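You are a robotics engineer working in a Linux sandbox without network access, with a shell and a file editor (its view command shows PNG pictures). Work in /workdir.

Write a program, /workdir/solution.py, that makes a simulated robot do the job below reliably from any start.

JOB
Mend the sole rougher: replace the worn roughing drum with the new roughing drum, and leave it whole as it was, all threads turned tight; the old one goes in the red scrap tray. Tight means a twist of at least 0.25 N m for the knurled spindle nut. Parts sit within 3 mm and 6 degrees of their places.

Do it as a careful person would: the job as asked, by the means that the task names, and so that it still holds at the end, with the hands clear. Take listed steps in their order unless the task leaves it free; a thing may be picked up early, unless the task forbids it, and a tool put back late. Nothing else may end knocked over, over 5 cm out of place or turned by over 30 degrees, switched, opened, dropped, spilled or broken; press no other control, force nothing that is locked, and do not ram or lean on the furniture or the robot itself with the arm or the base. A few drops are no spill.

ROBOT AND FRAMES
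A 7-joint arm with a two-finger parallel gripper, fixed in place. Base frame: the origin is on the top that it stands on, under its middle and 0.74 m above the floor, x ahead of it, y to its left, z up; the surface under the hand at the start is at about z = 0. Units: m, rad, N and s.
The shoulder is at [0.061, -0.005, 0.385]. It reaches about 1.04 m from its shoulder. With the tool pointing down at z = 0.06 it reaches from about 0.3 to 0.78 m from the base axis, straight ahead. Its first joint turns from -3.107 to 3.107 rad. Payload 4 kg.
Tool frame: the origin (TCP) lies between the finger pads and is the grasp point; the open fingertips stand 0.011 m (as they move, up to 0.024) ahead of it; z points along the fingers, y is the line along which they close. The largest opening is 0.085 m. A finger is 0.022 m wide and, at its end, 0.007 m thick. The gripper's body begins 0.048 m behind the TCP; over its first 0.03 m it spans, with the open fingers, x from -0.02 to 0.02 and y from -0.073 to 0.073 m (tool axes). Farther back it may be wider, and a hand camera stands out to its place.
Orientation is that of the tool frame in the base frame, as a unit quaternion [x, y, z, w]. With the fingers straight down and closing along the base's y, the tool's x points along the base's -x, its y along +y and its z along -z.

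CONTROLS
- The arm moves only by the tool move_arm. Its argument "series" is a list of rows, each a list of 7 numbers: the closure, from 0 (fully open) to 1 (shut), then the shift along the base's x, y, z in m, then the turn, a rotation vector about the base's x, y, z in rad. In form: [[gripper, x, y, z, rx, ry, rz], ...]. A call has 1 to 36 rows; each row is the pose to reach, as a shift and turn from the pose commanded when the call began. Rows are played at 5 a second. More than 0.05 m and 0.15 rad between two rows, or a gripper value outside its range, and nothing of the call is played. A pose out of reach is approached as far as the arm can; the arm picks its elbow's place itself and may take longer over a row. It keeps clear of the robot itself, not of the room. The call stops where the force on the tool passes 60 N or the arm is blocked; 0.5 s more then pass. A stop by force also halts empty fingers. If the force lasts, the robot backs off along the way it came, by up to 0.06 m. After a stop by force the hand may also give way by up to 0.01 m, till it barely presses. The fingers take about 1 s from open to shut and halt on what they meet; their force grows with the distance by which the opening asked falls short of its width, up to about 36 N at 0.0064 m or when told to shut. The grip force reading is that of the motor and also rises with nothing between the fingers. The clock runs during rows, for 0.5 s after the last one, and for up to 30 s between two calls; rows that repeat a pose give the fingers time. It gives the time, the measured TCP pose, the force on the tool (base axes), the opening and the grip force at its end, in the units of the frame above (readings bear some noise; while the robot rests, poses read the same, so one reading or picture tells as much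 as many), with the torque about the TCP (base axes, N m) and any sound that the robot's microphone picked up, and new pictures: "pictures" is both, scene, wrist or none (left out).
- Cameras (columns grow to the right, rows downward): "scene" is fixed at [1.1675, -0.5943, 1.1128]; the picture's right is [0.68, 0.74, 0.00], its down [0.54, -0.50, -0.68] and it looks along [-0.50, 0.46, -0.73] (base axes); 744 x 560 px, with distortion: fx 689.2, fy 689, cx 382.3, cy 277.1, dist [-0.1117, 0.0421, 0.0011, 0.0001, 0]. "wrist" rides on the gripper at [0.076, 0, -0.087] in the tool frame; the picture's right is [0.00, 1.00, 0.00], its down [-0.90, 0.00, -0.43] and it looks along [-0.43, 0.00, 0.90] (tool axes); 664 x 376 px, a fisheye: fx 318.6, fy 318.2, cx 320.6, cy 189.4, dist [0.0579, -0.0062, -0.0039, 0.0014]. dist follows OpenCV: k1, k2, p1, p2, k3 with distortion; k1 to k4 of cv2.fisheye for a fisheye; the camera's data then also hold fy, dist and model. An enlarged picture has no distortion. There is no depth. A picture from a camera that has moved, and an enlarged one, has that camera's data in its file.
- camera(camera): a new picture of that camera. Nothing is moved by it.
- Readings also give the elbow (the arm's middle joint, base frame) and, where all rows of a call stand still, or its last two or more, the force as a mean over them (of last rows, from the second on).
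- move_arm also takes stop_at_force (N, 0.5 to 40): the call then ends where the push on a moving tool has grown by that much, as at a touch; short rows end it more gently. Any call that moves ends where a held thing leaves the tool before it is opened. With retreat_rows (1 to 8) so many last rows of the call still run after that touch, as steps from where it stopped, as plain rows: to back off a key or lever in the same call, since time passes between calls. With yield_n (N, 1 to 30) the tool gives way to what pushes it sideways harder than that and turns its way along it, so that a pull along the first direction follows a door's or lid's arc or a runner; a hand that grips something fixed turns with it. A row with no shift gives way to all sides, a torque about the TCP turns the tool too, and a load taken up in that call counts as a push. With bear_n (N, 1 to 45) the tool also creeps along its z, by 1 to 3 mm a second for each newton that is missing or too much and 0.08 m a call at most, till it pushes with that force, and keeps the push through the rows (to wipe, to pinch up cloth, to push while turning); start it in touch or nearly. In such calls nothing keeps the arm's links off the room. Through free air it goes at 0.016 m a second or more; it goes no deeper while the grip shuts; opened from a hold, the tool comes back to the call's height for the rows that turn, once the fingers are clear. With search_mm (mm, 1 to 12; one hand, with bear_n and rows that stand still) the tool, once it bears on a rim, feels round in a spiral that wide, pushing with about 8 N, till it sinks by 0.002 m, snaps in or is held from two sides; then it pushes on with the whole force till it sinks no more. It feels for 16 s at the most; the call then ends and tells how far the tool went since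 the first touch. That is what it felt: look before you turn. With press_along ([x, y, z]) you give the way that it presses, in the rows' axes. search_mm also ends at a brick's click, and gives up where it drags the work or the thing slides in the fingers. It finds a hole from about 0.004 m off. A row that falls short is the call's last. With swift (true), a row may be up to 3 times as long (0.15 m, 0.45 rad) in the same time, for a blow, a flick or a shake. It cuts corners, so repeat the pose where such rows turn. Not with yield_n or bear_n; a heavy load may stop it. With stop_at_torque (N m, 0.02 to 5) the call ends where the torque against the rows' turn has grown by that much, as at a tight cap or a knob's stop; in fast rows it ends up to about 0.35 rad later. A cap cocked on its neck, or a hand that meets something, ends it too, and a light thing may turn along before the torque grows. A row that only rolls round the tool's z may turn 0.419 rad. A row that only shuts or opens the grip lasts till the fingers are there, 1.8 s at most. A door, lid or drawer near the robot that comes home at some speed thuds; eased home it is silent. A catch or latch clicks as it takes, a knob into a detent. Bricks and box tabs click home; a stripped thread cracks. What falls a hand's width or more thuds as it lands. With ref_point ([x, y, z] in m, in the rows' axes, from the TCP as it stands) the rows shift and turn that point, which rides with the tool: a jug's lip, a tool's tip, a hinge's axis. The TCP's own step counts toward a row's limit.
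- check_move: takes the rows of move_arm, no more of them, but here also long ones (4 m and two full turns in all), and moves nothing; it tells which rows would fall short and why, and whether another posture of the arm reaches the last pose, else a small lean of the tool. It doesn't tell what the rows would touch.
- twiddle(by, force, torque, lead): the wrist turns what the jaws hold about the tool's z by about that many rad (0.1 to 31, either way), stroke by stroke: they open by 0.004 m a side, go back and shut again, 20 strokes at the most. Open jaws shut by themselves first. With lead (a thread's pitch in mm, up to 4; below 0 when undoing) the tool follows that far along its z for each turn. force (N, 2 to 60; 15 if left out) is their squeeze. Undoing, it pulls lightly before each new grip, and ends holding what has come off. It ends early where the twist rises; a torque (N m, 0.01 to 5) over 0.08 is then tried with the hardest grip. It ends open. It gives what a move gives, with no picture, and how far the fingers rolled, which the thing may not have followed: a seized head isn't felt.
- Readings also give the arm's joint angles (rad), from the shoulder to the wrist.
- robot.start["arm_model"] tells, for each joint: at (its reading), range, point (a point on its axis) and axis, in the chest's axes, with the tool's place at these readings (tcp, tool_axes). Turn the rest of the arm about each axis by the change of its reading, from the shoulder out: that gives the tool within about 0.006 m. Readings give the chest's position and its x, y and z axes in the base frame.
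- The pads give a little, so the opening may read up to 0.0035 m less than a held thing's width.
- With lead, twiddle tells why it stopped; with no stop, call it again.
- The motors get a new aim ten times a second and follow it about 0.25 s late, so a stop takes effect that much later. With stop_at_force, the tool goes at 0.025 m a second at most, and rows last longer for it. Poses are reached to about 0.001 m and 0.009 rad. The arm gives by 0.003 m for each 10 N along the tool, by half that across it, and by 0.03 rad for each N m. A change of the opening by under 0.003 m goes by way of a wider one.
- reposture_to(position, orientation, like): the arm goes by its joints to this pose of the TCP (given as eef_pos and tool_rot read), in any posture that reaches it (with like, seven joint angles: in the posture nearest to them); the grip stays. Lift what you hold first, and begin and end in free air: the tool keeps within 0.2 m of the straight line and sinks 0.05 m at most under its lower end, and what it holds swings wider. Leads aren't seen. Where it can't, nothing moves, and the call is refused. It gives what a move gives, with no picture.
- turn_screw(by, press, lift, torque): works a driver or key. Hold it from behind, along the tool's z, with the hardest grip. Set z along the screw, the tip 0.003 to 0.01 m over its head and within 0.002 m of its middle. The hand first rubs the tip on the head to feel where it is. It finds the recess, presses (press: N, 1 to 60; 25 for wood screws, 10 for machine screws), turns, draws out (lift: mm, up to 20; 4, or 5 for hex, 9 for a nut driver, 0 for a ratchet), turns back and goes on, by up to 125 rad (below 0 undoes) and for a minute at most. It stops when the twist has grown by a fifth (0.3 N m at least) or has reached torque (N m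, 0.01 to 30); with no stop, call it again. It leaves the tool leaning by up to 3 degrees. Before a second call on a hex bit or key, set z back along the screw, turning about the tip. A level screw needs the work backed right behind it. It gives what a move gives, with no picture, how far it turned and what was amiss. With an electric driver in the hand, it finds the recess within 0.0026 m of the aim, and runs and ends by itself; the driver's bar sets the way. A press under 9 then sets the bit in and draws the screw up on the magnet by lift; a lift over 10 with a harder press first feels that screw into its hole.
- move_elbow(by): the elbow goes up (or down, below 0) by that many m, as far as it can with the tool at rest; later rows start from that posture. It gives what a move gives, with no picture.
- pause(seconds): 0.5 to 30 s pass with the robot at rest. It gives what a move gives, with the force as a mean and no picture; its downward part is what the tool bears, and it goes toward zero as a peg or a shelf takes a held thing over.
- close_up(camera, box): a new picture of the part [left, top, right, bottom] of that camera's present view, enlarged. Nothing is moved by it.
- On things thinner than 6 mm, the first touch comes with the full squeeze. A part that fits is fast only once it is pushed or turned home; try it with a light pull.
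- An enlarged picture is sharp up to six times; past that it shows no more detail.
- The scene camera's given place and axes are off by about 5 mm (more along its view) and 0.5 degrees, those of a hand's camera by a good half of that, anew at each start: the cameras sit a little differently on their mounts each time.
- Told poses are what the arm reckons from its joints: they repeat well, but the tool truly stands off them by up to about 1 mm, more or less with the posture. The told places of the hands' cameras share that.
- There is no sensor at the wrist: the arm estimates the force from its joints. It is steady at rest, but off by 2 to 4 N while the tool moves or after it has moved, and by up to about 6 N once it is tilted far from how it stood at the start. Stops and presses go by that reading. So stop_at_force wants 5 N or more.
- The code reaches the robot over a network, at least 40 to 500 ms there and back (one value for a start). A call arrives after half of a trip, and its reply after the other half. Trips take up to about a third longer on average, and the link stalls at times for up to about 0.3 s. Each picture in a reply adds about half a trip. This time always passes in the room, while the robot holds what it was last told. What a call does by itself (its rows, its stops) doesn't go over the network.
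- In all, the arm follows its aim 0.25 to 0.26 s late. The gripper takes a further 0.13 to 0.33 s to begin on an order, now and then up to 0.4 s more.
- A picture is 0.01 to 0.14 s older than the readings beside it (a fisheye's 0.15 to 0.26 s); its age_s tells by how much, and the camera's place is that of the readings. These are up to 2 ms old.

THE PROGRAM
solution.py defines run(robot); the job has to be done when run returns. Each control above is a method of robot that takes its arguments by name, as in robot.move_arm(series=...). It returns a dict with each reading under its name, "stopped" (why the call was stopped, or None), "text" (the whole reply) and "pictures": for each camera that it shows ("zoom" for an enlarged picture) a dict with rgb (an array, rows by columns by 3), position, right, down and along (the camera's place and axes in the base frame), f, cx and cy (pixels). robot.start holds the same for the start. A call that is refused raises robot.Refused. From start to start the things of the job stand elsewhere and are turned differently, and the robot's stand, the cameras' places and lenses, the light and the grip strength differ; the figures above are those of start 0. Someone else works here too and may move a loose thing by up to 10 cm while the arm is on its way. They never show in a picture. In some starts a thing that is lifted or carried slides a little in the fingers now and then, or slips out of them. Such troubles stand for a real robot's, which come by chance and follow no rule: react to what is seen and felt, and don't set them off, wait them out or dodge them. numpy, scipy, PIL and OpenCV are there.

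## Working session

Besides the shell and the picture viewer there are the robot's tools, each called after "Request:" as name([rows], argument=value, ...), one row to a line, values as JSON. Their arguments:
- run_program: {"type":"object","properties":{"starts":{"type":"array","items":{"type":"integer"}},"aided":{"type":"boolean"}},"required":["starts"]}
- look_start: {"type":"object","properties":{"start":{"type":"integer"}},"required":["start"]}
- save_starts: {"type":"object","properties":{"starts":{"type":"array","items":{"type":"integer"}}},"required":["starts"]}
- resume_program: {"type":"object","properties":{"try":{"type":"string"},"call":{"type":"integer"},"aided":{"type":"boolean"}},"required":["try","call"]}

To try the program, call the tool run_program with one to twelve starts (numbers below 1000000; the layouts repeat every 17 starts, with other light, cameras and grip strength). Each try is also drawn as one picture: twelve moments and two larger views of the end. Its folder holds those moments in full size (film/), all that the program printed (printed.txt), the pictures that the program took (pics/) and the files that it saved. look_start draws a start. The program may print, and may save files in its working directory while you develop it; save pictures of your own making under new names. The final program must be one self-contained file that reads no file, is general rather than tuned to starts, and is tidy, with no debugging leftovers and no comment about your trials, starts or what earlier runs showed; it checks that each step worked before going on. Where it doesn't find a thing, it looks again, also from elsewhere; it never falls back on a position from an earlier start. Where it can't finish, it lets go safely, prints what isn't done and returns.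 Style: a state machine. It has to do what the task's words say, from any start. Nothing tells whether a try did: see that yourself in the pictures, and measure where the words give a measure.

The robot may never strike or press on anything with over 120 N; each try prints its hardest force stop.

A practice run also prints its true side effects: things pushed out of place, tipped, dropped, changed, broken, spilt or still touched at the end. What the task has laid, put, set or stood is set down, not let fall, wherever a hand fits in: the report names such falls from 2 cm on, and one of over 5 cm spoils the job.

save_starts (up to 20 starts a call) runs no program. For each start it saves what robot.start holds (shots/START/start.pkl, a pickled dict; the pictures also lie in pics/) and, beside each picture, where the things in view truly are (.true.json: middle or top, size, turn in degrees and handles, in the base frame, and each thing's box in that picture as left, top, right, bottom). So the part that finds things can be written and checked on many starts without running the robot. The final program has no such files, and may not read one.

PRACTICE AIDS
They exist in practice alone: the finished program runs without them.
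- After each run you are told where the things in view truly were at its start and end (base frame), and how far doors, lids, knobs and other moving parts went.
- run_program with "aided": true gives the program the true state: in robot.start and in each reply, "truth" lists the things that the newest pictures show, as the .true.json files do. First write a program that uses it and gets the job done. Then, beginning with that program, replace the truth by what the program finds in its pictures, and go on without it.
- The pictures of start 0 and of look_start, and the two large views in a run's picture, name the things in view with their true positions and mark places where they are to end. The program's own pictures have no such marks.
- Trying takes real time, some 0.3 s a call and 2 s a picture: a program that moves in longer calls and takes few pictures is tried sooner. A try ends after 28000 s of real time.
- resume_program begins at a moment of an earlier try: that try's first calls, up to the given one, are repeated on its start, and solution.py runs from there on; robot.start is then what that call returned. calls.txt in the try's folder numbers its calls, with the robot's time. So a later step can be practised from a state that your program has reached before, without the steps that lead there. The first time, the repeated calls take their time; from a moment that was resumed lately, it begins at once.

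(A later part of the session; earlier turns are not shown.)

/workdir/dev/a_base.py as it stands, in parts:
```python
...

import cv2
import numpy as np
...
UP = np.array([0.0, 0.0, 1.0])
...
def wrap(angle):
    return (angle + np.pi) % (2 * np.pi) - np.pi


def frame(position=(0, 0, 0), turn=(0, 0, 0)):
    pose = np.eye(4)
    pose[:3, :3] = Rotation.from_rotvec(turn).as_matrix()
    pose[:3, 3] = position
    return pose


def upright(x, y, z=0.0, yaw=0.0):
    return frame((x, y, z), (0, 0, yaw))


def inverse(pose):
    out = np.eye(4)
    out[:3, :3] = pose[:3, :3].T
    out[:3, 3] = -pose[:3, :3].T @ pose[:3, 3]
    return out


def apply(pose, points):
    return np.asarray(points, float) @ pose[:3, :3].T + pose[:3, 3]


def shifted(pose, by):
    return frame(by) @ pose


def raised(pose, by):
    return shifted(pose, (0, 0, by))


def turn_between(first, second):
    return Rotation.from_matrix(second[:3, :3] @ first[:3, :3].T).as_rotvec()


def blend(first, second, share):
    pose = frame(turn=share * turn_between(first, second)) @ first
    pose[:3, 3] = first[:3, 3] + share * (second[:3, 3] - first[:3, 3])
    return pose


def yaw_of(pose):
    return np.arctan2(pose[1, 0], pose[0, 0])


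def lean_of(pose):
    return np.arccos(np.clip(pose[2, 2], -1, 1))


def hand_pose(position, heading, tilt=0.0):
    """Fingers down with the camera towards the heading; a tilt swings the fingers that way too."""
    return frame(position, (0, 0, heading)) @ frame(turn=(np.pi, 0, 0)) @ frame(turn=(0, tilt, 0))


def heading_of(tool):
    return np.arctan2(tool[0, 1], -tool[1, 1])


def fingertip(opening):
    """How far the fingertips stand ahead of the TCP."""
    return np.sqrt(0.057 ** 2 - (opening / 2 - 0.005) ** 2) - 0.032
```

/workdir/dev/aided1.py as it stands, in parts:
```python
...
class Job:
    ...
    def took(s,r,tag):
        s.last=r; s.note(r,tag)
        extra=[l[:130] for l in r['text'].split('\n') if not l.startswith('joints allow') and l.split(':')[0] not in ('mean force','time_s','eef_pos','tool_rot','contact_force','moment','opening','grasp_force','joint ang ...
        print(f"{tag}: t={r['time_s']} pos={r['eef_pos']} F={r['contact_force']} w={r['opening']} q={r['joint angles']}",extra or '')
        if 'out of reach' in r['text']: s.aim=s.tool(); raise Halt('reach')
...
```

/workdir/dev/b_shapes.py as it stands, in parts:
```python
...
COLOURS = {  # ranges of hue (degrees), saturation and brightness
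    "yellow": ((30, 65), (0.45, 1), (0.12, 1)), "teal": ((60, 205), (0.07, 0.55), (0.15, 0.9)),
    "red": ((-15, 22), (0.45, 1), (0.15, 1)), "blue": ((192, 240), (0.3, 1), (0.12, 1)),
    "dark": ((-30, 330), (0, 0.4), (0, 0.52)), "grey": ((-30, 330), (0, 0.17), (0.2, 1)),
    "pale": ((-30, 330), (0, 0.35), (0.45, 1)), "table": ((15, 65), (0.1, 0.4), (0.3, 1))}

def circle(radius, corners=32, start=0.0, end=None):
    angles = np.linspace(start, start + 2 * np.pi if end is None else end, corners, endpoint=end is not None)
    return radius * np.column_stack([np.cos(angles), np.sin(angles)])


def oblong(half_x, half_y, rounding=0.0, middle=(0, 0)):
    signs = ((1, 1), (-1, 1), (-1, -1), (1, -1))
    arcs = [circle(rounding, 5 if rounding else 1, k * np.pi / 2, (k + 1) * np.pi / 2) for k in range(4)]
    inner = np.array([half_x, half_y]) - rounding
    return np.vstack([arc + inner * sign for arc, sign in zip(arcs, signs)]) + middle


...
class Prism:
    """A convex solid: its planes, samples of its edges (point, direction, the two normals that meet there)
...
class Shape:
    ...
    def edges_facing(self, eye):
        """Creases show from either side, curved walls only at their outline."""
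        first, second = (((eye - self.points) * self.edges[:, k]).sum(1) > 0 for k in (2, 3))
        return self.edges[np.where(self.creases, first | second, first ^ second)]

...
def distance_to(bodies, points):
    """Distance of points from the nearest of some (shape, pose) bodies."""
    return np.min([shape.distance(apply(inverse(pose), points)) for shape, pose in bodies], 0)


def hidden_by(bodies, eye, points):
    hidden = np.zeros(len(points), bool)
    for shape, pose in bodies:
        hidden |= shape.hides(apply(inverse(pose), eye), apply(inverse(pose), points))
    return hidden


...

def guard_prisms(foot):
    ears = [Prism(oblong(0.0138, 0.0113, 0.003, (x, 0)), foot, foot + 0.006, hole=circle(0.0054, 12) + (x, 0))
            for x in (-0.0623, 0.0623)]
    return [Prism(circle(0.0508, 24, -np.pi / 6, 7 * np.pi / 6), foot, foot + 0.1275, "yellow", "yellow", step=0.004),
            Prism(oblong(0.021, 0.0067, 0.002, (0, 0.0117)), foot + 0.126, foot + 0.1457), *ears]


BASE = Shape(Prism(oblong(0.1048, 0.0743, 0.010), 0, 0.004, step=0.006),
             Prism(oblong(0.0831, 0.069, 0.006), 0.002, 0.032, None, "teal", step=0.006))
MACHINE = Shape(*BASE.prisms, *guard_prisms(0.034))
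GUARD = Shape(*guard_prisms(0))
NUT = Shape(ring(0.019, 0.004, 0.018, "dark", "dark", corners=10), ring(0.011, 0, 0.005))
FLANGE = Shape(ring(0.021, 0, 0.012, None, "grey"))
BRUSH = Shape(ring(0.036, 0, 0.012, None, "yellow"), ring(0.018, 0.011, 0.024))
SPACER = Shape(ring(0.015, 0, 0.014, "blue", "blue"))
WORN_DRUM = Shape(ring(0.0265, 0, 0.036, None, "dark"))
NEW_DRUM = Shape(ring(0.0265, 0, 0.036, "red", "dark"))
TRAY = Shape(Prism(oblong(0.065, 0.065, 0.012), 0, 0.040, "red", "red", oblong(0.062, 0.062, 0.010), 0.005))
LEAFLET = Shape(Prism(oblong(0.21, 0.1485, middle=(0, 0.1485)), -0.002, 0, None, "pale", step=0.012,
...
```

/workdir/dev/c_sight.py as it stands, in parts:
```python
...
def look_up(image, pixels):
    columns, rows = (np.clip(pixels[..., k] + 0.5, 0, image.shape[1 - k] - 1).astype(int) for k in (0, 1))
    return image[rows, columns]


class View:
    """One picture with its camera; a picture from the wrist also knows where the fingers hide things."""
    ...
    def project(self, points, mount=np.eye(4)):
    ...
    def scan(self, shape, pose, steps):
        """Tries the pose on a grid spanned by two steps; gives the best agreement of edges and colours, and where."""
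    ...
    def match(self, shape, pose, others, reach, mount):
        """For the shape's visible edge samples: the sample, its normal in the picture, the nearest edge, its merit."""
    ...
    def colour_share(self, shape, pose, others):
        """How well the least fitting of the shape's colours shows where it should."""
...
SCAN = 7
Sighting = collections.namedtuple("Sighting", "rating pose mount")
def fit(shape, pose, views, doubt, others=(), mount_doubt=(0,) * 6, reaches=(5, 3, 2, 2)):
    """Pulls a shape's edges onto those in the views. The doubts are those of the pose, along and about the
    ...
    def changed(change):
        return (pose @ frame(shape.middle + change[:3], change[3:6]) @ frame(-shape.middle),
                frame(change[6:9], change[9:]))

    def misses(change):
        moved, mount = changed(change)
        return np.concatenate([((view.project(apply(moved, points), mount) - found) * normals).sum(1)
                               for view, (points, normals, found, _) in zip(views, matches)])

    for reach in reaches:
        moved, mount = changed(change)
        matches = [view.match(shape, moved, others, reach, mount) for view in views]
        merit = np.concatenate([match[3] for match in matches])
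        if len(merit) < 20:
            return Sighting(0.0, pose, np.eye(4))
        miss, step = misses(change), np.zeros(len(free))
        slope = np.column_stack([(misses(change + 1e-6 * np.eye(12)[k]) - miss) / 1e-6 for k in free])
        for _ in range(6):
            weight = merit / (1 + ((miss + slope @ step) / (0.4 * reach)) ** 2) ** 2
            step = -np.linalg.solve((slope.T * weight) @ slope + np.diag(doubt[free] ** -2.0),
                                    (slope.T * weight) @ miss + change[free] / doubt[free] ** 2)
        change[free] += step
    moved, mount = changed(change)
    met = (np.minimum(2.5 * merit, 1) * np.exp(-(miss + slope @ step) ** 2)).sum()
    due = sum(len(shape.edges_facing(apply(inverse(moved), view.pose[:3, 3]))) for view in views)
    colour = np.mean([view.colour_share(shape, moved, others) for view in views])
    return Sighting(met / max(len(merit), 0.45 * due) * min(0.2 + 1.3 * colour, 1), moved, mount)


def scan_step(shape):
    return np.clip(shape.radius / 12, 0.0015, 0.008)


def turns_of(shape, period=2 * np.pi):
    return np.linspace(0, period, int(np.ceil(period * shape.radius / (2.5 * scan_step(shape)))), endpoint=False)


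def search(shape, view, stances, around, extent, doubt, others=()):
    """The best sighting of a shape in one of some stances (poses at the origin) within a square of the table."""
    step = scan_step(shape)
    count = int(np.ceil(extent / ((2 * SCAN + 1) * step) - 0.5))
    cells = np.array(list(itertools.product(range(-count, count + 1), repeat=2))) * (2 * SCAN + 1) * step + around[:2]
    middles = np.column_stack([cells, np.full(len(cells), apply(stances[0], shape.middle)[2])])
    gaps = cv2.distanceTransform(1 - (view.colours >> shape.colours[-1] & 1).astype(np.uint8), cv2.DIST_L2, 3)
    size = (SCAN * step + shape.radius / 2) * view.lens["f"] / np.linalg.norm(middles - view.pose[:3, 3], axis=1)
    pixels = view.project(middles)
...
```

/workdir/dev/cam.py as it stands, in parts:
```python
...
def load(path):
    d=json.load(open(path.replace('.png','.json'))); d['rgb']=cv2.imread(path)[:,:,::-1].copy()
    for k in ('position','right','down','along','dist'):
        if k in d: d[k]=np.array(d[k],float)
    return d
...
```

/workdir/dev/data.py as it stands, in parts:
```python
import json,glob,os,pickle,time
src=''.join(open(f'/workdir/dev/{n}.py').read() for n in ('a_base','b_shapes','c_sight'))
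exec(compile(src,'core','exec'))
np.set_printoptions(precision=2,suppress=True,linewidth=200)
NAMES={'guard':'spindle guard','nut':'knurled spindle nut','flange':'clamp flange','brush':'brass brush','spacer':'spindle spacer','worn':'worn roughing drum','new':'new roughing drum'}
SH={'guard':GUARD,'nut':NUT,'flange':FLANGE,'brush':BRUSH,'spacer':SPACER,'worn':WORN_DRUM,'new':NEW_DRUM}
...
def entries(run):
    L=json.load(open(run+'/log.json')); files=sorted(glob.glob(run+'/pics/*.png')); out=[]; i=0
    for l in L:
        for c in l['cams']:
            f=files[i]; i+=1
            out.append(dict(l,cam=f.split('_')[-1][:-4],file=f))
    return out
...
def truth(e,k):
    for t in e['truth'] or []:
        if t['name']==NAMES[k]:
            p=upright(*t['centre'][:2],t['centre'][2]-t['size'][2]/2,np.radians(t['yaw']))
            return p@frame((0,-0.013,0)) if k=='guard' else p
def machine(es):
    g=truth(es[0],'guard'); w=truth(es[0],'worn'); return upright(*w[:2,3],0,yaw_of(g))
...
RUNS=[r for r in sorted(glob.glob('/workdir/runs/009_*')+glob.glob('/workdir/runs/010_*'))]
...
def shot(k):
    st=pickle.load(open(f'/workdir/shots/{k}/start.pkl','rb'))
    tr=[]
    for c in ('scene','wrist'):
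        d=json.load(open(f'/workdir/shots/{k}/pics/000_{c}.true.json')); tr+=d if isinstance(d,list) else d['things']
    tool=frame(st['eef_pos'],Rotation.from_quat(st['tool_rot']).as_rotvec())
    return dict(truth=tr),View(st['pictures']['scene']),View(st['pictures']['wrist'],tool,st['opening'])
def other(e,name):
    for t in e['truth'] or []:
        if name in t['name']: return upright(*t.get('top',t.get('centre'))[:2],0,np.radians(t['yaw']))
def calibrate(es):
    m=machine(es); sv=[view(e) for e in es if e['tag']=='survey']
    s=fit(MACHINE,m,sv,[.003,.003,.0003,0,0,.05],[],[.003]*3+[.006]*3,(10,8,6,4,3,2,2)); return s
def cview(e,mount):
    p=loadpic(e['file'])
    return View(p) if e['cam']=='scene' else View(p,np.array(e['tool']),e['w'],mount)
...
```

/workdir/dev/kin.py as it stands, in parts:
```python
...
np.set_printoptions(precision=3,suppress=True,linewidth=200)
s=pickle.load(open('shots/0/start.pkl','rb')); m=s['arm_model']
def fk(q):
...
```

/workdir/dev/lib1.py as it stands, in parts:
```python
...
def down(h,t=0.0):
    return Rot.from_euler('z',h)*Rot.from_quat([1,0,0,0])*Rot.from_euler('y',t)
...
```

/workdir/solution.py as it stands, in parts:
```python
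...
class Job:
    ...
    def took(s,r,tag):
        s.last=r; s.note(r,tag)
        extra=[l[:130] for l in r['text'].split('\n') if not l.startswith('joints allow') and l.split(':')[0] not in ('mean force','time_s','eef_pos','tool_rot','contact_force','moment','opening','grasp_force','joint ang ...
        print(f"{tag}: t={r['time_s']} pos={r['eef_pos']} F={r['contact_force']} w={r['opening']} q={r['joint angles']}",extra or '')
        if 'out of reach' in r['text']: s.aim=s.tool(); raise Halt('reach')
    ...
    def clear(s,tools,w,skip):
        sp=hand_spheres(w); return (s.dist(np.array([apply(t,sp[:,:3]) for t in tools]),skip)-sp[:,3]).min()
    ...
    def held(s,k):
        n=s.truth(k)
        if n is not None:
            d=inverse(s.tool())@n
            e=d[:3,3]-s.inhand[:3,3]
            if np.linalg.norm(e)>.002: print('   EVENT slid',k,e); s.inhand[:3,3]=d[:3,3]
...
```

```bash
cd /workdir && python3 - <<'E'
import pickle
for k in range(17):
    s=pickle.load(open(f'shots/{k}/start.pkl','rb')); print(k,s['chest position'],s['eef_pos'],s['joint angles'],s['arm_model']['point'][0])
s=open('dev/b_shapes.py').read()
i=s.index('TRAY = Shape')
s=s[:i]+'''TRAY = Shape(Prism(oblong(0.0633, 0.0633, 0.012), 0, 0.040, "red", "red", step=0.005))
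BOARD = frame((0, -0.0965, 0), (1.1, 0, 0))
LEAFLET = Shape(Prism(oblong(0.21, 0.149, middle=(0, 0.149)), -0.002, 0, None, "pale", step=0.012, pose=BOARD),
                Prism(oblong(0.047, 0.035, middle=(0.101, 0.048)), 0, 0.0002, None, "teal", step=0.006, pose=BOARD))

TABLE = Shape(block(2, 2, -0.1, 0))
ROBOT_STAND = Shape(block(0.11, 0.18, 0, 0.12, frame((0.02, 0, 0))), block(0.06, 0.06, 0, 0.45, frame((0.06, 0, 0))))
SPINDLE = Shape(Prism(circle(0.006, 8), 0.03, SPINDLE_TOP, step=1),
                *(block(0.003, 0.003, 0.03, 0.05, frame((x, 0, 0))) for x in (-0.0623, 0.0623)))
TRAY_WALLS = Shape(*(block(0.003, 0.065, 0, 0.04, upright(0, 0, 0, k * np.pi / 2) @ frame((0.062, 0, 0)))
                     for k in range(4)))
LEAFLET_STAND = Shape(block(0.21, 0.15, -0.1, 0, BOARD @ frame((0, 0.15, 0))))
'''
s=s.replace('''def guard_prisms''','''def block(half_x, half_y, bottom, top, pose=np.eye(4)):
    return Prism(oblong(half_x, half_y), bottom, top, step=1, pose=pose)


def guard_prisms''')
s=s.replace('BASE = Shape(','BLOCK_TOP, SPINDLE_TOP, TRAY_FLOOR = 0.034, 0.140, 0.004\nBASE = Shape(').replace('guard_prisms(0.034)','guard_prisms(BLOCK_TOP)')
s=s.replace('"red": ((-15, 22), (0.45, 1)','"red": ((-15, 20), (0.36, 1)').replace('"table": ((15, 65), (0.1, 0.4)','"table": ((15, 70), (0.05, 0.42)')
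open('dev/b_shapes.py','w').write(s)

s=open('dev/c_sight.py').read()
i=s.index('    moved, mount = changed(change)\n    met =')
s=s[:i]+'''    moved, mount = changed(change)
    met = np.minimum(2.5 * merit, 1) * np.exp(-(miss + slope @ step) ** 2)
    seen = np.array([len(match[3]) for match in matches])
    due = np.array([len(shape.edges_facing(apply(inverse(moved), view.pose[:3, 3]))) for view in views])
    colour = np.average([view.colour_share(shape, moved, others) for view in views], weights=seen)
    edges = met.sum() / max(seen.sum(), 0.45 * due.max())
    return Sighting(edges * min(0.2 + 1.3 * colour, 1), moved, mount)


def best_of(sightings):
    return max(sightings, key=lambda sighting: sighting.rating, default=Sighting(0.0, None, None))


def scan_step(shape):
    return np.clip(shape.radius / 12, 0.0015, 0.008)


def turns_of(shape, period=2 * np.pi):
    """Turns about the vertical, so close that a scan at one of them meets the shape's edges."""
    count = max(1, int(np.ceil(period * shape.radius / (2.5 * scan_step(shape)))))
    return [upright(0, 0, 0, period * k / count) for k in range(count)]


def search(shape, views, stances, around, extent, doubt, others=()):
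    """The best sighting of a shape in one of some stances (poses over the origin) within a level square."""
    step = scan_step(shape)
    count = int(np.ceil(extent / ((2 * SCAN + 1) * step) - 0.5))
    cells = np.array(list(itertools.product(range(-count, count + 1), repeat=2))) * (2 * SCAN + 1) * step + around[:2]
    middles = np.column_stack([cells, np.full(len(cells), apply(stances[0], shape.middle)[2])])
    core = shape.middle + 0.7 * (shape.points[::5] - shape.middle)
    scans = []
    for view in views:
        gaps = cv2.distanceTransform(1 - (view.colours >> shape.colours[-1] & 1).astype(np.uint8), cv2.DIST_L2, 3)
        size = (SCAN * step + shape.radius / 2) * view.lens["f"] / np.linalg.norm(middles - view.pose[:3, 3], axis=1)
        pixels = view.project(middles)
        inside = ((pixels > -size[:, None]) & (pixels < np.add(view.open.shape[::-1], size[:, None]))).all(1)
        scans += [view.scan(shape, shifted(stance, (*cell, 0)), step * np.eye(3)[:2])
                  for cell in cells[inside & (look_up(gaps, pixels) < size)] for stance in stances]
    ranked = (pose for score, pose in sorted(scans, key=lambda scan: -scan[0]) if score > 0.1)
    vacant = (pose for pose in ranked if not others or np.mean(distance_to(others, apply(pose, core)) < 0) < 0.3)
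    return best_of(fit(shape, pose, views, doubt, others) for pose in itertools.islice(vacant, 6 * len(views) + 2))
'''
open('dev/c_sight.py','w').write(s)
E
cat > /tmp/t7.py <<'E'
exec(open('/workdir/dev/data.py').read())
def err(s,t,per=2*np.pi):
    if s.pose is None: return 'none'
    if t is None: return f'{s.rating:.2f} ?'
    return f'{s.rating:.2f} {np.linalg.norm(s.pose[:2,3]-t[:2,3])*1e3:.1f}mm {np.degrees((yaw_of(s.pose)-yaw_of(t)+per/2)%per-per/2):.0f}d'
FL=(.01,.01,.001,0,0,.15)
for run in RUNS:
    es=entries(run); c=calibrate(es); m=c.pose; t=time.time()
    vs=[cview(e,c.mount) for e in es if e['tag']=='survey']; sc=view(es[0])
    a=search(MACHINE,[sc],[upright(0,0,0,yaw_of(m))],m[:2,3],.02,FL)
    sc.pose=m@inverse(a.pose)@sc.pose
    vs=[vs[0],vs[1],vs[4],sc]
    o=[(MACHINE,m)]; L=[other(e,'leaflet') for e in es if other(e,'leaflet') is not None]+[None]
    b=search(TRAY,vs,turns_of(TRAY,np.pi/2),m[:2,3],.55,FL,o)
    n=search(NEW_DRUM,vs,[np.eye(4)],m[:2,3],.55,FL,o)
    d=search(LEAFLET,vs,[upright(0,0,0,yaw_of(m)+y) for y in np.arange(-.5,.51,.07)],apply(m,(0,.25,0)),.35,FL,o)
    print(run[-11:],f'T {err(b,other(es[0],"tray"),np.pi/2)} D {err(n,truth(es[0],"new"),1e-9)} L {err(d,L[0])} [{time.time()-t:.1f}s]')
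E
time python3 /tmp/t7.py
```

```text
0 [-0.0, 0.0, 0.3848] [0.4293, -0.1655, 0.4005] [0.26, 0.312, 0.927, 1.618, -0.257, 1.34, -2.44] [0.06, 0.0, -0.1283]
1 [0.0001, -0.0, 0.3849] [0.4737, 0.0254, 0.3848] [-0.675, 0.499, -1.134, 1.578, 0.459, 1.361, 2.632] [0.06, 0.0, -0.1283]
2 [0.0001, 0.0, 0.3848] [0.4573, -0.176, 0.372] [0.093, 0.377, 0.73, 1.588, -0.262, 1.276, -2.464] [0.06, 0.0, -0.1283]
3 [-0.0002, -0.0002, 0.3849] [0.5428, -0.0292, 0.3693] [0.4, 0.506, 0.752, 1.422, -0.347, 1.346, -2.777] [0.06, 0.0, -0.1283]
4 [0.0001, -0.0002, 0.3849] [0.5179, 0.1853, 0.3418] [-0.051, 0.599, -0.745, 1.405, 0.408, 1.293, 2.424] [0.06, 0.0, -0.1283]
5 [0.0, -0.0, 0.3848] [0.0207, -0.4591, 0.3259] [-1.611, 0.429, 0.07, 1.576, -0.031, 1.138, -1.454] [0.06, 0.0, -0.1283]
6 [0.0001, -0.0, 0.3846] [0.5295, 0.019, 0.3453] [-0.621, 0.745, -1.241, 1.478, 0.707, 1.419, 2.501] [0.06, 0.0, -0.1283]
7 [0.0, -0.0002, 0.3848] [0.4543, -0.298, 0.3703] [-0.407, 0.48, 0.393, 1.37, -0.183, 1.326, -2.339] [0.06, 0.0, -0.1283]
8 [0.0001, -0.0, 0.3849] [0.4597, 0.0132, 0.3817] [2.234, -0.735, 1.513, 1.682, 0.737, 1.525, 2.36] [0.06, 0.0, -0.1283]
9 [0.0001, -0.0002, 0.3848] [0.4918, 0.2314, 0.3504] [0.141, 0.541, -0.576, 1.405, 0.297, 1.283, 2.403] [0.06, 0.0, -0.1283]
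10 [0.0, -0.0, 0.385] [0.3974, 0.1591, 0.3987] [-0.262, 0.279, -0.901, 1.67, 0.227, 1.302, 2.461] [0.06, 0.0, -0.1283]
11 [-0.0, 0.0001, 0.385] [0.3151, -0.3351, 0.4181] [-0.873, 0.271, 0.068, 1.503, -0.019, 1.37, -2.199] [0.06, 0.0, -0.1283]
12 [0.0, 0.0001, 0.3848] [0.4987, 0.2163, 0.3274] [0.105, 0.56, -0.578, 1.454, 0.314, 1.22, 2.423] [0.06, 0.0, -0.1283]
13 [-0.0001, -0.0001, 0.3849] [0.4161, -0.1958, 0.4208] [-0.056, 0.251, 0.59, 1.553, -0.141, 1.379, -2.485] [0.06, 0.0, -0.1283]
14 [-0.0003, 0.0, 0.3847] [0.5265, -0.123, 0.4127] [0.241, 0.496, 0.843, 1.321, -0.365, 1.482, -2.569] [0.06, 0.0, -0.1283]
15 [0.0002, 0.0001, 0.3847] [0.4323, -0.0359, 0.3811] [2.053, -0.78, 1.386, 1.759, 0.763, 1.562, 2.395] [0.06, 0.0, -0.1283]
16 [0.0, -0.0, 0.3848] [0.5666, -0.0614, 0.3371] [0.354, 0.621, 0.838, 1.393, -0.461, 1.33, -2.644] [0.06, 0.0, -0.1283]
/009_start0 T 0.64 1.7mm -0d D 0.80 1.4mm -0d L 0.47 11.2mm -3d [3.2s]
/009_start3 T 0.56 2.5mm 0d D 0.68 1.3mm 0d L 0.54 0.4mm 0d [3.5s]
/009_start8 T 0.59 2.9mm -0d D 0.71 2.7mm -0d L 0.62 2.2mm -1d [3.4s]
/010_start1 T 0.59 2.6mm -0d D 0.81 1.0mm -0d L 0.57 1.9mm -0d [3.5s]
010_start11 T 0.60 2.7mm 0d D 0.71 2.5mm -0d L 0.61 0.8mm 0d [3.6s]
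010_start12 T 0.63 4.2mm 0d D 0.63 3.5mm -0d L 0.66 0.9mm 0d [3.3s]
010_start15 T 0.64 3.3mm -0d D 0.77 2.1mm 0d L 0.61 1.6mm -0d [3.7s]
/010_start2 T 0.62 4.3mm -0d D 0.80 3.6mm 0d L 0.55 2.4mm -1d [3.3s]
/010_start4 T 0.58 2.0mm 0d D 0.78 1.5mm -0d L 0.58 3.3mm -1d [3.4s]
/010_start5 T 0.65 1.4mm 0d D 0.84 1.3mm 0d L 0.59 0.9mm 0d [3.6s]
/010_start9 T 0.59 2.4mm 1d D 0.73 1.0mm -0d L 0.41 4.6mm 1d [3.3s]
real	0m40.681s
user	0m40.621s
sys	0m0.216s
```

```bash
cd /workdir && cat > dev/d_arm.py <<'E'


# ---------------------------------------------------------------- the arm

SHOULDER = np.array([0.06, 0.0, 0.385])
UPPER_ARM, FOREARM, HAND = 0.4208, 0.3144, 0.3095
WIDEST = 0.085
HALF_TURN = frame(turn=(0, 0, np.pi))


class Setback(Exception):
    """A move or a look did not come out as planned."""


class Dropped(Setback):
    """The held part has left the fingers."""


def azimuth(position):
    return np.arctan2(position[1] - SHOULDER[1], position[0] - SHOULDER[0])


def forearm_axes(joints):
    return frame(turn=(0, 0, joints[0])) @ frame(turn=(0, joints[1] + joints[3], 0))


def joints_for(tool):
    """The posture with the elbow straight above the line from shoulder to wrist."""
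    wrist = tool[:3, 3] - HAND * tool[:3, 2] - SHOULDER
    bend = np.arccos(np.clip((wrist @ wrist - UPPER_ARM ** 2 - FOREARM ** 2) / (2 * UPPER_ARM * FOREARM), -1, 1))
    pitch = (np.arctan2(np.hypot(*wrist[:2]), wrist[2])
             - np.arctan2(FOREARM * np.sin(bend), UPPER_ARM + FOREARM * np.cos(bend)))
    joints = np.array([np.arctan2(wrist[1], wrist[0]), pitch, 0, bend, 0, 0, 0])
    hand = (inverse(forearm_axes(joints)) @ tool @ HALF_TURN)[:3, :3]
    sign = 1 if hand[0, 2] >= 0 else -1
    joints[4:] = (-np.arctan2(sign * hand[1, 2], sign * hand[0, 2]), sign * np.arccos(np.clip(hand[2, 2], -1, 1)),
                  -np.arctan2(sign * hand[2, 1], -sign * hand[2, 0]))
    return joints


def tool_at(joints):
    elbow = frame(SHOULDER, (0, 0, joints[0])) @ frame(turn=(0, joints[1], 0)) @ frame(UPPER_ARM * UP)
    wrist = frame(elbow[:3, 3]) @ forearm_axes(joints) @ frame(FOREARM * UP, -joints[4] * UP)
    return wrist @ frame(turn=(0, joints[5], 0)) @ frame(HAND * UP, -joints[6] * UP) @ HALF_TURN


def slack(joints):
    """How far the posture keeps from the ends of the joints' travel."""
    return min(2.9 - abs(joints[0]), joints[3] - 0.2, 2.5 - joints[3], 1.98 - abs(joints[5]), 2.7 - abs(joints[6]))


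def strain(tool):
    """What a pose costs the arm: a rolled, straight or overbent wrist, and joints near their ends."""
    joints = joints_for(tool)
    if slack(joints) < 0:
        return np.inf
    straight = max(0.0, 0.3 - joints[5])
    return (0.15 + straight) * abs(joints[6]) + 2 * straight + 5 * max(0.0, 0.2 - slack(joints))


def hand_spheres(opening):
    """Spheres (x, y, z, radius) in the tool frame that cover fingers, palm, cameras and wrist."""
    tip, half = fingertip(opening), opening / 2
    side = [(x, half + 0.004, tip - back, 0.0045) for x in (-0.007, 0.007) for back in (0.004, 0.014, 0.024, 0.034)]
    side += [(0, half + 0.008, tip - 0.025, 0.009), (0, half + 0.013, tip - 0.045, 0.014),
             (0, half / 2 + 0.032, -0.045, 0.015), (0, 0.053, -0.068, 0.021), (0, 0.025, -0.068, 0.021),
             (0.055, 0.03, -0.155, 0.025), (-0.046, 0.008, -0.105, 0.018), (-0.046, 0.008, -0.125, 0.018)]
    middle = [(0, 0, -0.068, 0.02), (0.083, 0, -0.107, 0.025), *((0, 0, -z, 0.045) for z in np.arange(0.12, 0.33, 0.04))]
    return np.vstack([side, np.multiply(side, (1, -1, 1, 1)), middle])


def gaps(tools, spheres, bodies):
    """For each sphere, the least gap that it keeps from the bodies over all the tool poses."""
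    return (distance_to(bodies, np.array([apply(tool, spheres[:, :3]) for tool in tools])) - spheres[:, 3]).min(0)


def backed(tool, by):
    return tool @ frame(-by * UP)


def steps_between(start, end, stride):
    count = np.ceil(max(1, np.linalg.norm(end[:3, 3] - start[:3, 3]) / stride,
                        np.linalg.norm(turn_between(start, end)) / 0.13))
    return [blend(start, end, k / count) for k in range(1, int(count) + 1)]


class Arm:
    """Moves the tool to absolute poses, and notices when it falls short or loses what it holds."""

    def __init__(self, robot):
        self.robot, self.reading = robot, robot.start
        self.aim, self.width, self.mount = self.tool, WIDEST, np.eye(4)
        self.held_width = None

    @property
    def tool(self):
        return frame(self.reading["eef_pos"], Rotation.from_quat(self.reading["tool_rot"]).as_rotvec())

    def view(self, camera="wrist"):
        picture = self.reading["pictures"][camera]
        return View(picture, self.tool, self.reading["opening"], self.mount) if camera == "wrist" else View(picture)

    def play(self, poses, **options):
        """Goes through the poses; tells whether a touch that was asked for ended the move."""
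        for first in range(0, len(poses), 20):
            part = poses[first:first + 20]
            rows = [[1 - self.width / WIDEST, *(pose[:3, 3] - self.aim[:3, 3]), *turn_between(self.aim, pose)]
                    for pose in part]
            self.reading = self.robot.move_arm(series=np.array(rows).tolist(), **options)
            stopped = self.reading["stopped"] or ""
            touched = "as much as was asked" in stopped
            failed = (stopped and not touched) or "out of reach" in self.reading["text"]
            if touched:
                way = part[-1][:3, 3] - self.aim[:3, 3]
                self.aim = blend(self.aim, part[-1], (self.tool - self.aim)[:3, 3] @ way / (way @ way))
            else:
                self.aim = self.tool if failed else part[-1]
            if self.held_width and ("left the tool" in stopped or self.reading["opening"] < self.held_width - 0.004):
                raise Dropped("it has left the fingers")
            if failed and "left the tool" not in stopped:
                raise Setback(stopped or "a pose is out of reach")
            if touched:
                return True
        return False

    def line(self, target, stride=0.03):
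        self.play(steps_between(self.aim, target, stride))

    def press_to(self, target):
        """Creeps towards the target till the tool stops twice at one place; tells whether it met anything."""
        last = None
        for _ in range(8):
            if not self.play(steps_between(self.aim, target, 0.005), stop_at_force=8):
                return False
            here = self.aim[:3, 3]
            if np.linalg.norm(target[:3, 3] - here) < 0.011 or last is not None and np.linalg.norm(here - last) < 0.001:
                break
            last = here
        return True

    def set_fingers(self, width):
        self.width, self.held_width = float(np.clip(width, 0, WIDEST)), None
        self.play([self.aim] * 3)

    def look(self, cameras="wrist"):
        self.play([self.aim] * 2, pictures=cameras)
        return self.view()

    def twiddle(self, **options):
        self.reading = self.robot.twiddle(**options)
        self.aim = self.tool
        return self.reading["stopped"] or ""

    def contorted(self):
        angles = self.reading["joint angles"]
        return abs(angles[2]) > 0.7 or abs(angles[4]) > 1.9

    def unwind(self, height):
        """Rises into free air and takes the plain posture there."""
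        for _ in range(2):
            with contextlib.suppress(Setback):
                self.line(raised(self.aim, max(0.0, height - self.aim[2, 3])))
        bearing = azimuth(self.aim[:3, 3])
        home = hand_pose((*(SHOULDER[:2] + 0.42 * np.array([np.cos(bearing), np.sin(bearing)])), height), bearing)
        try:
            self.reading = self.robot.reposture_to(
                position=home[:3, 3].tolist(), orientation=Rotation.from_matrix(home[:3, :3]).as_quat().tolist(),
                like=joints_for(home).tolist())
        except self.robot.Refused as refusal:
            raise Setback(f"the arm cannot change its posture: {refusal}")
        self.aim = self.tool if self.reading["stopped"] else home

    def route(self, target, spheres, bodies):
        """Up, across by the joints, and down to the target: the lowest such way that keeps clear of the bodies."""
        angles = self.reading["joint angles"]
        lifts = (0, 0.03, 0.06, 0.1, 0.15, 0.2, 0.26, 0.33)
        for first, last in sorted(itertools.product(lifts, repeat=2), key=sum):
            tops = raised(self.aim, first), raised(target, last)
            start, end = map(joints_for, tops)
            start[6] += 2 * np.pi * round((angles[4] + angles[6] - start[4] - start[6]) / (2 * np.pi))
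            if slack(end) < 0 or (first and not 0.2 < start[3] < 2.5):
                continue
            knots = [tool_at(start + share * (end - start)) for share in np.linspace(0, 1, 9)]
            length = sum(np.linalg.norm(b[:3, 3] - a[:3, 3]) for a, b in zip(knots, knots[1:]))
            turn = sum(np.linalg.norm(turn_between(a, b)) for a, b in zip(knots, knots[1:]))
            shares = np.linspace(0, 1, int(max(length / 0.032, turn / 0.12)) + 2)
            across = [tops[0], *(tool_at(start + share * (end - start)) for share in shares[1:-1]), tops[1]]
            if gaps(across, spheres, bodies).min() > 0.02:
                corners = [self.aim, *across, target]
                return [pose for a, b in zip(corners, corners[1:]) if not np.allclose(a, b, atol=1e-5)
                        for pose in steps_between(a, b, 0.04)]
        raise Setback("there is no clear way")

    def travel(self, target, bodies, load=np.zeros((0, 3))):
        """Takes the hand, with a load given as points in the tool frame, to a pose in free air."""
        spheres = np.vstack([hand_spheres(max(self.width, self.reading["opening"])), np.pad(load, ((0, 0), (0, 1)))])
        height = 0.38 + load[:, 2].max(initial=0)
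        if self.contorted():
            self.unwind(height)
        try:
            self.play(self.route(target, spheres, bodies))
        except Dropped:
            raise
        except Setback:
            self.unwind(height)
            self.play(self.route(target, spheres, bodies))
E
cat > dev/e_job.py <<'E'


# ---------------------------------------------------------------- the parts and how they are held

Hold = collections.namedtuple("Hold", "centre width floor headings")
Grasp = collections.namedtuple("Grasp", "cost tool pose hold")
ALL_ROUND = np.arange(24) * np.pi / 12
SQUEEZE = 0.0055
PITCH, TIGHT = 1.75, 0.4
TILT_RANGE = (-0.8, 1.05)


@dataclasses.dataclass(eq=False)
class Part:
    name: str
    shape: Shape
    seat: float  # height of its foot on the machine
    holds: list  # the usual one first; the fingertips keep above a hold's floor
    period: float = 0.0  # the least turn about its axis after which it looks the same; 0 for a round part
    tilt: float = 0.0  # the hand's usual tilt, which keeps the palm off the spindle
    reversible: bool = False


guard = Part("guard", GUARD, BLOCK_TOP, [Hold((0, 0.0117, 0.137), 0.014, 0.130, (0, np.pi)),
                                         Hold((0, 0.0117, 0.137), 0.042, 0.130, (np.pi / 2, -np.pi / 2))], 2 * np.pi)
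nut = Part("spindle nut", NUT, 0.128, [Hold((0, 0, 0.011), 0.036, 0.004, np.arange(10) * np.pi / 5)], np.pi / 5)
flange = Part("clamp flange", FLANGE, 0.116, [Hold((0, 0, 0.006), 0.0405, 0.002, ALL_ROUND)], reversible=True)
brush = Part("brass brush", BRUSH, 0.092, [Hold((0, 0, 0.018), 0.0343, 0.0145, ALL_ROUND),
                                           Hold((0, 0, 0.006), 0.070, 0.002, ALL_ROUND)])
spacer = Part("spacer", SPACER, 0.078, [Hold((0, 0, 0.007), 0.0285, 0.002, ALL_ROUND)], reversible=True)
worn_drum, new_drum = (
    Part(name, shape, 0.042, [Hold((0, 0, 0.018), 0.052, 0.005, ALL_ROUND)], tilt=0.61, reversible=True)
    for name, shape in (("worn drum", WORN_DRUM), ("new drum", NEW_DRUM)))

ASIDE, IN_TRAY, SEATED = "laid aside", "put in the scrap tray", "fitted to the machine"
STACK = [spacer, brush, flange, nut, guard]
STEPS = [*((part, ASIDE) for part in STACK[::-1]), (worn_drum, IN_TRAY), *((part, SEATED) for part in [new_drum, *STACK])]

LEVEL = (0.01, 0.01, 0.001, 0, 0, 0.15)
LOOSE = (0.01, 0.01, 0.01, 0.15, 0.15, 0.15)
SEEN = 0.42


def hand_on(hold, heading, tilt):
    """The tool's pose in the frame of a part that it grips."""
    tool = frame(hold.centre) @ backed(hand_pose((0, 0, 0), heading, tilt), fingertip(hold.width) - hold.width / 7)
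    return raised(tool, hold.floor - lowest_fingertip(tool, hold)) if abs(tilt) < 1.1 else tool


def lowest_fingertip(tool, hold):
    corners = [(x, y, fingertip(hold.width)) for x in (-0.011, 0.011) for y in (-hold.width / 2, hold.width / 2)]
    return apply(tool, corners)[:, 2].min()


def bottom_of(part, pose):
    return apply(pose, part.shape.points)[:, 2].min()


def turned_over(part, pose):
    return pose @ frame(part.shape.middle, (np.pi, 0, 0)) @ frame(-part.shape.middle)


def apart(first, second):
    return np.linalg.norm(first[:2, 3] - second[:2, 3])


def stances(part, leans, level):
    """The ways in which a part may rest on a level, at some leans of its axis, with its middle over the origin."""
    poses = []
    for lean in leans:
        if part.reversible and lean > np.pi / 2:
            continue
        steep = abs(np.sin(lean)) < 0.01
        rolls = np.arange(8) * np.pi / 4 if part is guard and not steep else [0]
        period = part.period if steep else np.pi if part.reversible and lean == np.pi / 2 else 2 * np.pi
        for turn, roll in itertools.product(turns_of(part.shape, period), rolls):
            pose = turn @ frame(turn=(0, lean, 0)) @ upright(0, 0, 0, roll) @ frame(-part.shape.middle)
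            poses.append(raised(pose, level - bottom_of(part, pose)))
    return poses


# ---------------------------------------------------------------- the job

class State(enum.Enum):
    SURVEY, CHOOSE, APPROACH, GRASP, UNSCREW, LIFT, CARRY, LOWER, SCREW, RELEASE, HUNT, GIVE_UP, FINISH, DONE = range(14)


class Mending:
    """The state machine: each state is the method of its name, and gives the next state."""

    def __init__(self, robot):
        self.arm = Arm(robot)
        self.steps = list(STEPS)
        self.machine = self.tray = self.leaflet = None
        self.scene_shift = np.eye(4)
        self.spots = self.room = None  # places on the table, and how much bare table lies round each
        self.places = {}  # where each part was last seen or put
        self.grip = self.held = None  # the chosen grasp, and the part's pose in the tool frame while it is held
        self.goal = self.setting = None  # where the held part is going, and the pose that it is to have there
        self.failures = []  # tool poses that did not work in this step
        self.troubles, self.tight = 0, False

    @property
    def part(self):
        return self.steps[0][0]

    def run(self):
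        state = State.SURVEY
        while state is not State.DONE:
            try:
                state = getattr(self, state.name.lower())()
            except (Setback, self.arm.robot.Refused) as setback:
                state = self.recover(state, setback)

    def recover(self, state, setback):
        print(f"{state.name.lower()} ({self.part.name if self.steps else 'end'}): {setback}")
        self.troubles += 1
        if state in (State.GIVE_UP, State.FINISH):
            return State.FINISH if state is State.GIVE_UP else State.DONE
        if isinstance(setback, Dropped):
            self.places[self.part], self.held, self.arm.held_width = self.arm.tool @ self.held, None, None
        if self.troubles > 10:
            return State.GIVE_UP
        if state is State.SURVEY:
            return State.SURVEY
        return State.HUNT if self.held is None else State.LIFT

    # ------------------------------------------------------------ what is where

    def bodies(self, without=None):
        fixed = [(BASE, self.machine), (SPINDLE, self.machine), (ROBOT_STAND, np.eye(4)),
                 (TRAY_WALLS, self.tray), (LEAFLET_STAND, self.leaflet)]
        loose = [(part.shape, pose) for part, pose in self.places.items() if part is not without]
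        return [(shape, pose) for shape, pose in fixed + loose if pose is not None]

    def on_axis(self, pose):
        return apart(pose, self.machine) < 0.005 and pose[2, 3] > 0.03 and lean_of(pose) < 0.15

    def achieved(self, part, goal):
        pose = self.places[part]
        if goal == IN_TRAY:
            middle = apply(inverse(self.tray) @ pose, part.shape.middle)
            return np.abs(middle[:2]).max() < 0.045 and middle[2] < 0.036
        if goal == ASIDE:
            return lean_of(pose) < 0.1 and pose[2, 3] < 0.003 and self.room_at(pose[None, :3, 3], part)[0] > -0.025
        seat = raised(self.machine, part.seat)
        turned = abs(wrap(yaw_of(pose) - yaw_of(seat))) if part is guard else 0
        return (np.linalg.norm(pose[:3, 3] - seat[:3, 3]) < 0.003 and max(lean_of(pose), turned) < 0.07
                and (self.tight or part is not nut))

    def room_at(self, spots, part):
        """By how much the part, stood on each spot, would leave more room than the fingers need."""
        others = [body for body in self.bodies(part) if body[0] is not GUARD] + [(TRAY, self.tray)]
        room = distance_to(others, spots * (1, 1, 0) + 0.003 * UP)
        if part is not guard and guard in self.places:
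            room = np.minimum(room, np.linalg.norm(spots[:, :2] - self.places[guard][:2, 3], axis=1) - 0.09)
        return room - self.footprint(part)

    @staticmethod
    def footprint(part):
        return 0.085 if part is guard else part.shape.points[:, 0].max() + 0.03

    def parking_spots(self, part):
        """Free places on the table in easy reach, the best first; the tall guard keeps away from the work."""
        room = np.minimum(self.room - self.footprint(part), self.room_at(self.spots, part))
        reach = np.linalg.norm(self.spots[:, :2] - SHOULDER[:2], axis=1)
        way = np.linalg.norm(self.spots[:, :2] - self.machine[:2, 3], axis=1)
        merit = 10 * np.minimum(room, 0.015) + np.minimum(self.room, 0.09)
        merit -= 10 * np.maximum(0, np.maximum(0.37 - reach, reach - 0.62))
        if part is guard:
            work = [np.linalg.norm(self.spots[:, :2] - pose[:2, 3], axis=1) for pose in (self.tray, self.places[new_drum])]
            merit += 0.5 * np.minimum(np.min(work, 0), 0.2) - 0.3 * np.abs(way - 0.3)
        else:
            merit -= 0.3 * way
        for _ in range(10):
            spot = self.spots[merit.argmax()]
            merit[np.linalg.norm(self.spots - spot, axis=1) < 0.04] = -np.inf
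            yield frame(spot)

    def map_table(self, views):
        """Finds the bare table round the machine."""
        x, y = np.meshgrid(np.arange(-0.45, 0.45, 0.01), np.arange(-0.32, 0.2, 0.01))
        cells = apply(self.machine, np.column_stack([x.ravel(), y.ravel(), np.zeros(x.size)]))
        votes = np.zeros(x.size)
        for view in views:
            pixels = view.project(cells)
            seen = look_up(view.open, pixels) * ~hidden_by(self.bodies(), view.pose[:3, 3], cells)
            votes += seen * (3.0 * (look_up(view.colours, pixels) >> list(COLOURS).index("table") & 1) - 2)
        bare = np.pad((votes > 0).reshape(x.shape), 1).astype(np.uint8)
        self.spots, self.room = cells, 0.01 * cv2.distanceTransform(bare, cv2.DIST_L2, 5)[1:-1, 1:-1].ravel()

    # ------------------------------------------------------------ looking

    def travel(self, target):
        load = np.zeros((0, 3)) if self.held is None else apply(self.held, self.part.shape.points[::5])
        self.arm.travel(target, [(TABLE, np.eye(4)), *self.bodies()], load)

    def look_over(self, position, height, roll, cameras="wrist"):
        """A picture from above a place, or from as near to it as the arm can come in the clear."""
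        way = position[:2] - SHOULDER[:2]
        above = SHOULDER[:2] + way * np.clip(np.linalg.norm(way), 0.28, 0.64) / np.linalg.norm(way)
        tool = hand_pose((*above, height), azimuth(position) + roll)
        while gaps([tool], hand_spheres(WIDEST), self.bodies()).min() < 0.04 and tool[2, 3] < 0.38:
            tool = raised(tool, 0.02)
        self.travel(tool)
        return self.arm.look(cameras)

    def scene_view(self):
        view = self.arm.view("scene")
        view.pose = self.scene_shift @ view.pose
        return view

    def look_about(self, first):
        """Pictures from above one place after another, beginning with the given one."""
        places = [first]
        for swing, reach in itertools.product((0.55, -0.55, 0, 1.1, -1.1), (0.6, 0.35)):
            bearing = azimuth(first) + swing
            places.append(SHOULDER + reach * np.array([np.cos(bearing), np.sin(bearing), 0]))
        for place in places:
            views = [self.look_over(place, 0.38, -1.2), self.look_over(place, 0.38, 1.2, "both")]
            yield place, views + [self.scene_view()]

    def find_machine(self):
        def batches():
            yield [self.arm.view(camera) for camera in ("scene", "wrist") if camera in self.arm.reading["pictures"]]
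            yield from (views for _, views in self.look_about(self.arm.aim[:3, 3]))

        for views in batches():
            sighting = best_of(search(MACHINE, [view], turns_of(MACHINE), SHOULDER, 0.85, LEVEL) for view in views)
            if sighting.rating > SEEN:
                return sighting.pose
        raise Setback("the machine is nowhere to be seen")

    def calibrate(self, views):
        """Finds the machine's exact pose together with the error of the wrist camera's mount."""
        stance = upright(0, 0, 0, yaw_of(self.machine))
        seeming = [search(MACHINE, [view], [stance], self.machine[:3, 3], 0.02, LEVEL) for view in views]
        if min(sighting.rating for sighting in seeming) < 0.25:
            raise Setback("the machine does not show from all sides")
        places = np.array([sighting.pose[:3, 3] * (1, 1, 0) for sighting in seeming])
        axes = np.array([np.hstack([np.eye(3), -view.pose[:3, :3]]) for view in views])
        solved = np.linalg.solve(np.einsum("vij,vik->jk", axes, axes) + np.diag([0, 0, 9, 0.1, 0.1, 0.1]),
                                 np.einsum("vij,vi->j", axes, places))
        for view in views:
            view.pose = view.pose @ frame(solved[3:])
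        start = upright(*solved[:2], 0, yaw_of(seeming[0].pose))
        sighting = fit(MACHINE, start, views, (0.003, 0.003, 0.0003, 0, 0, 0.03), (),
                       (0.004,) * 3 + (0.006,) * 3, (6, 5, 4, 3, 2, 2))
        if sighting.rating < SEEN:
            raise Setback("the views of the machine do not agree")
        for view in views:
            view.pose = view.pose @ sighting.mount
        self.machine, self.arm.mount = sighting.pose, self.arm.mount @ frame(solved[3:]) @ sighting.mount

    def find_on_table(self, name, shape, turns, views, around):
        """Looks for a standing thing in the given pictures, and then from elsewhere."""
        others = [body for body in self.bodies() if body[0] is not TRAY_WALLS or shape is not TRAY]
        for place, views in itertools.chain([(around, views)], self.look_about(around)):
            for batch in [views, *([view] for view in views)]:
                sighting = search(shape, batch, turns, place, 0.55, LEVEL, others)
                if sighting.rating > SEEN:
                    return sighting.pose
        raise Setback(f"the {name} is nowhere to be seen")

    def sight(self, view):
        """Looks for the part where it is believed to be, or as far from there as someone may have pushed it."""
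        part, pose = self.part, self.places[self.part]
        standing, threaded = lean_of(pose) < 0.01, self.on_axis(pose)
        turns = turns_of(part.shape, part.period if standing and not (threaded and part is guard) else 0)
        stance = shifted(pose, -pose[:3, 3] * (1, 1, 0))
        doubt = (0.001, 0.001, 0.004, 0.02, 0.02, 0.15) if threaded else LEVEL if standing else np.divide(LOOSE, 4)
        if threaded:
            return best_of(fit(part.shape, pose @ turn, [view], doubt, self.bodies(part)) for turn in turns)
        for extent in (0.01, 0.13):
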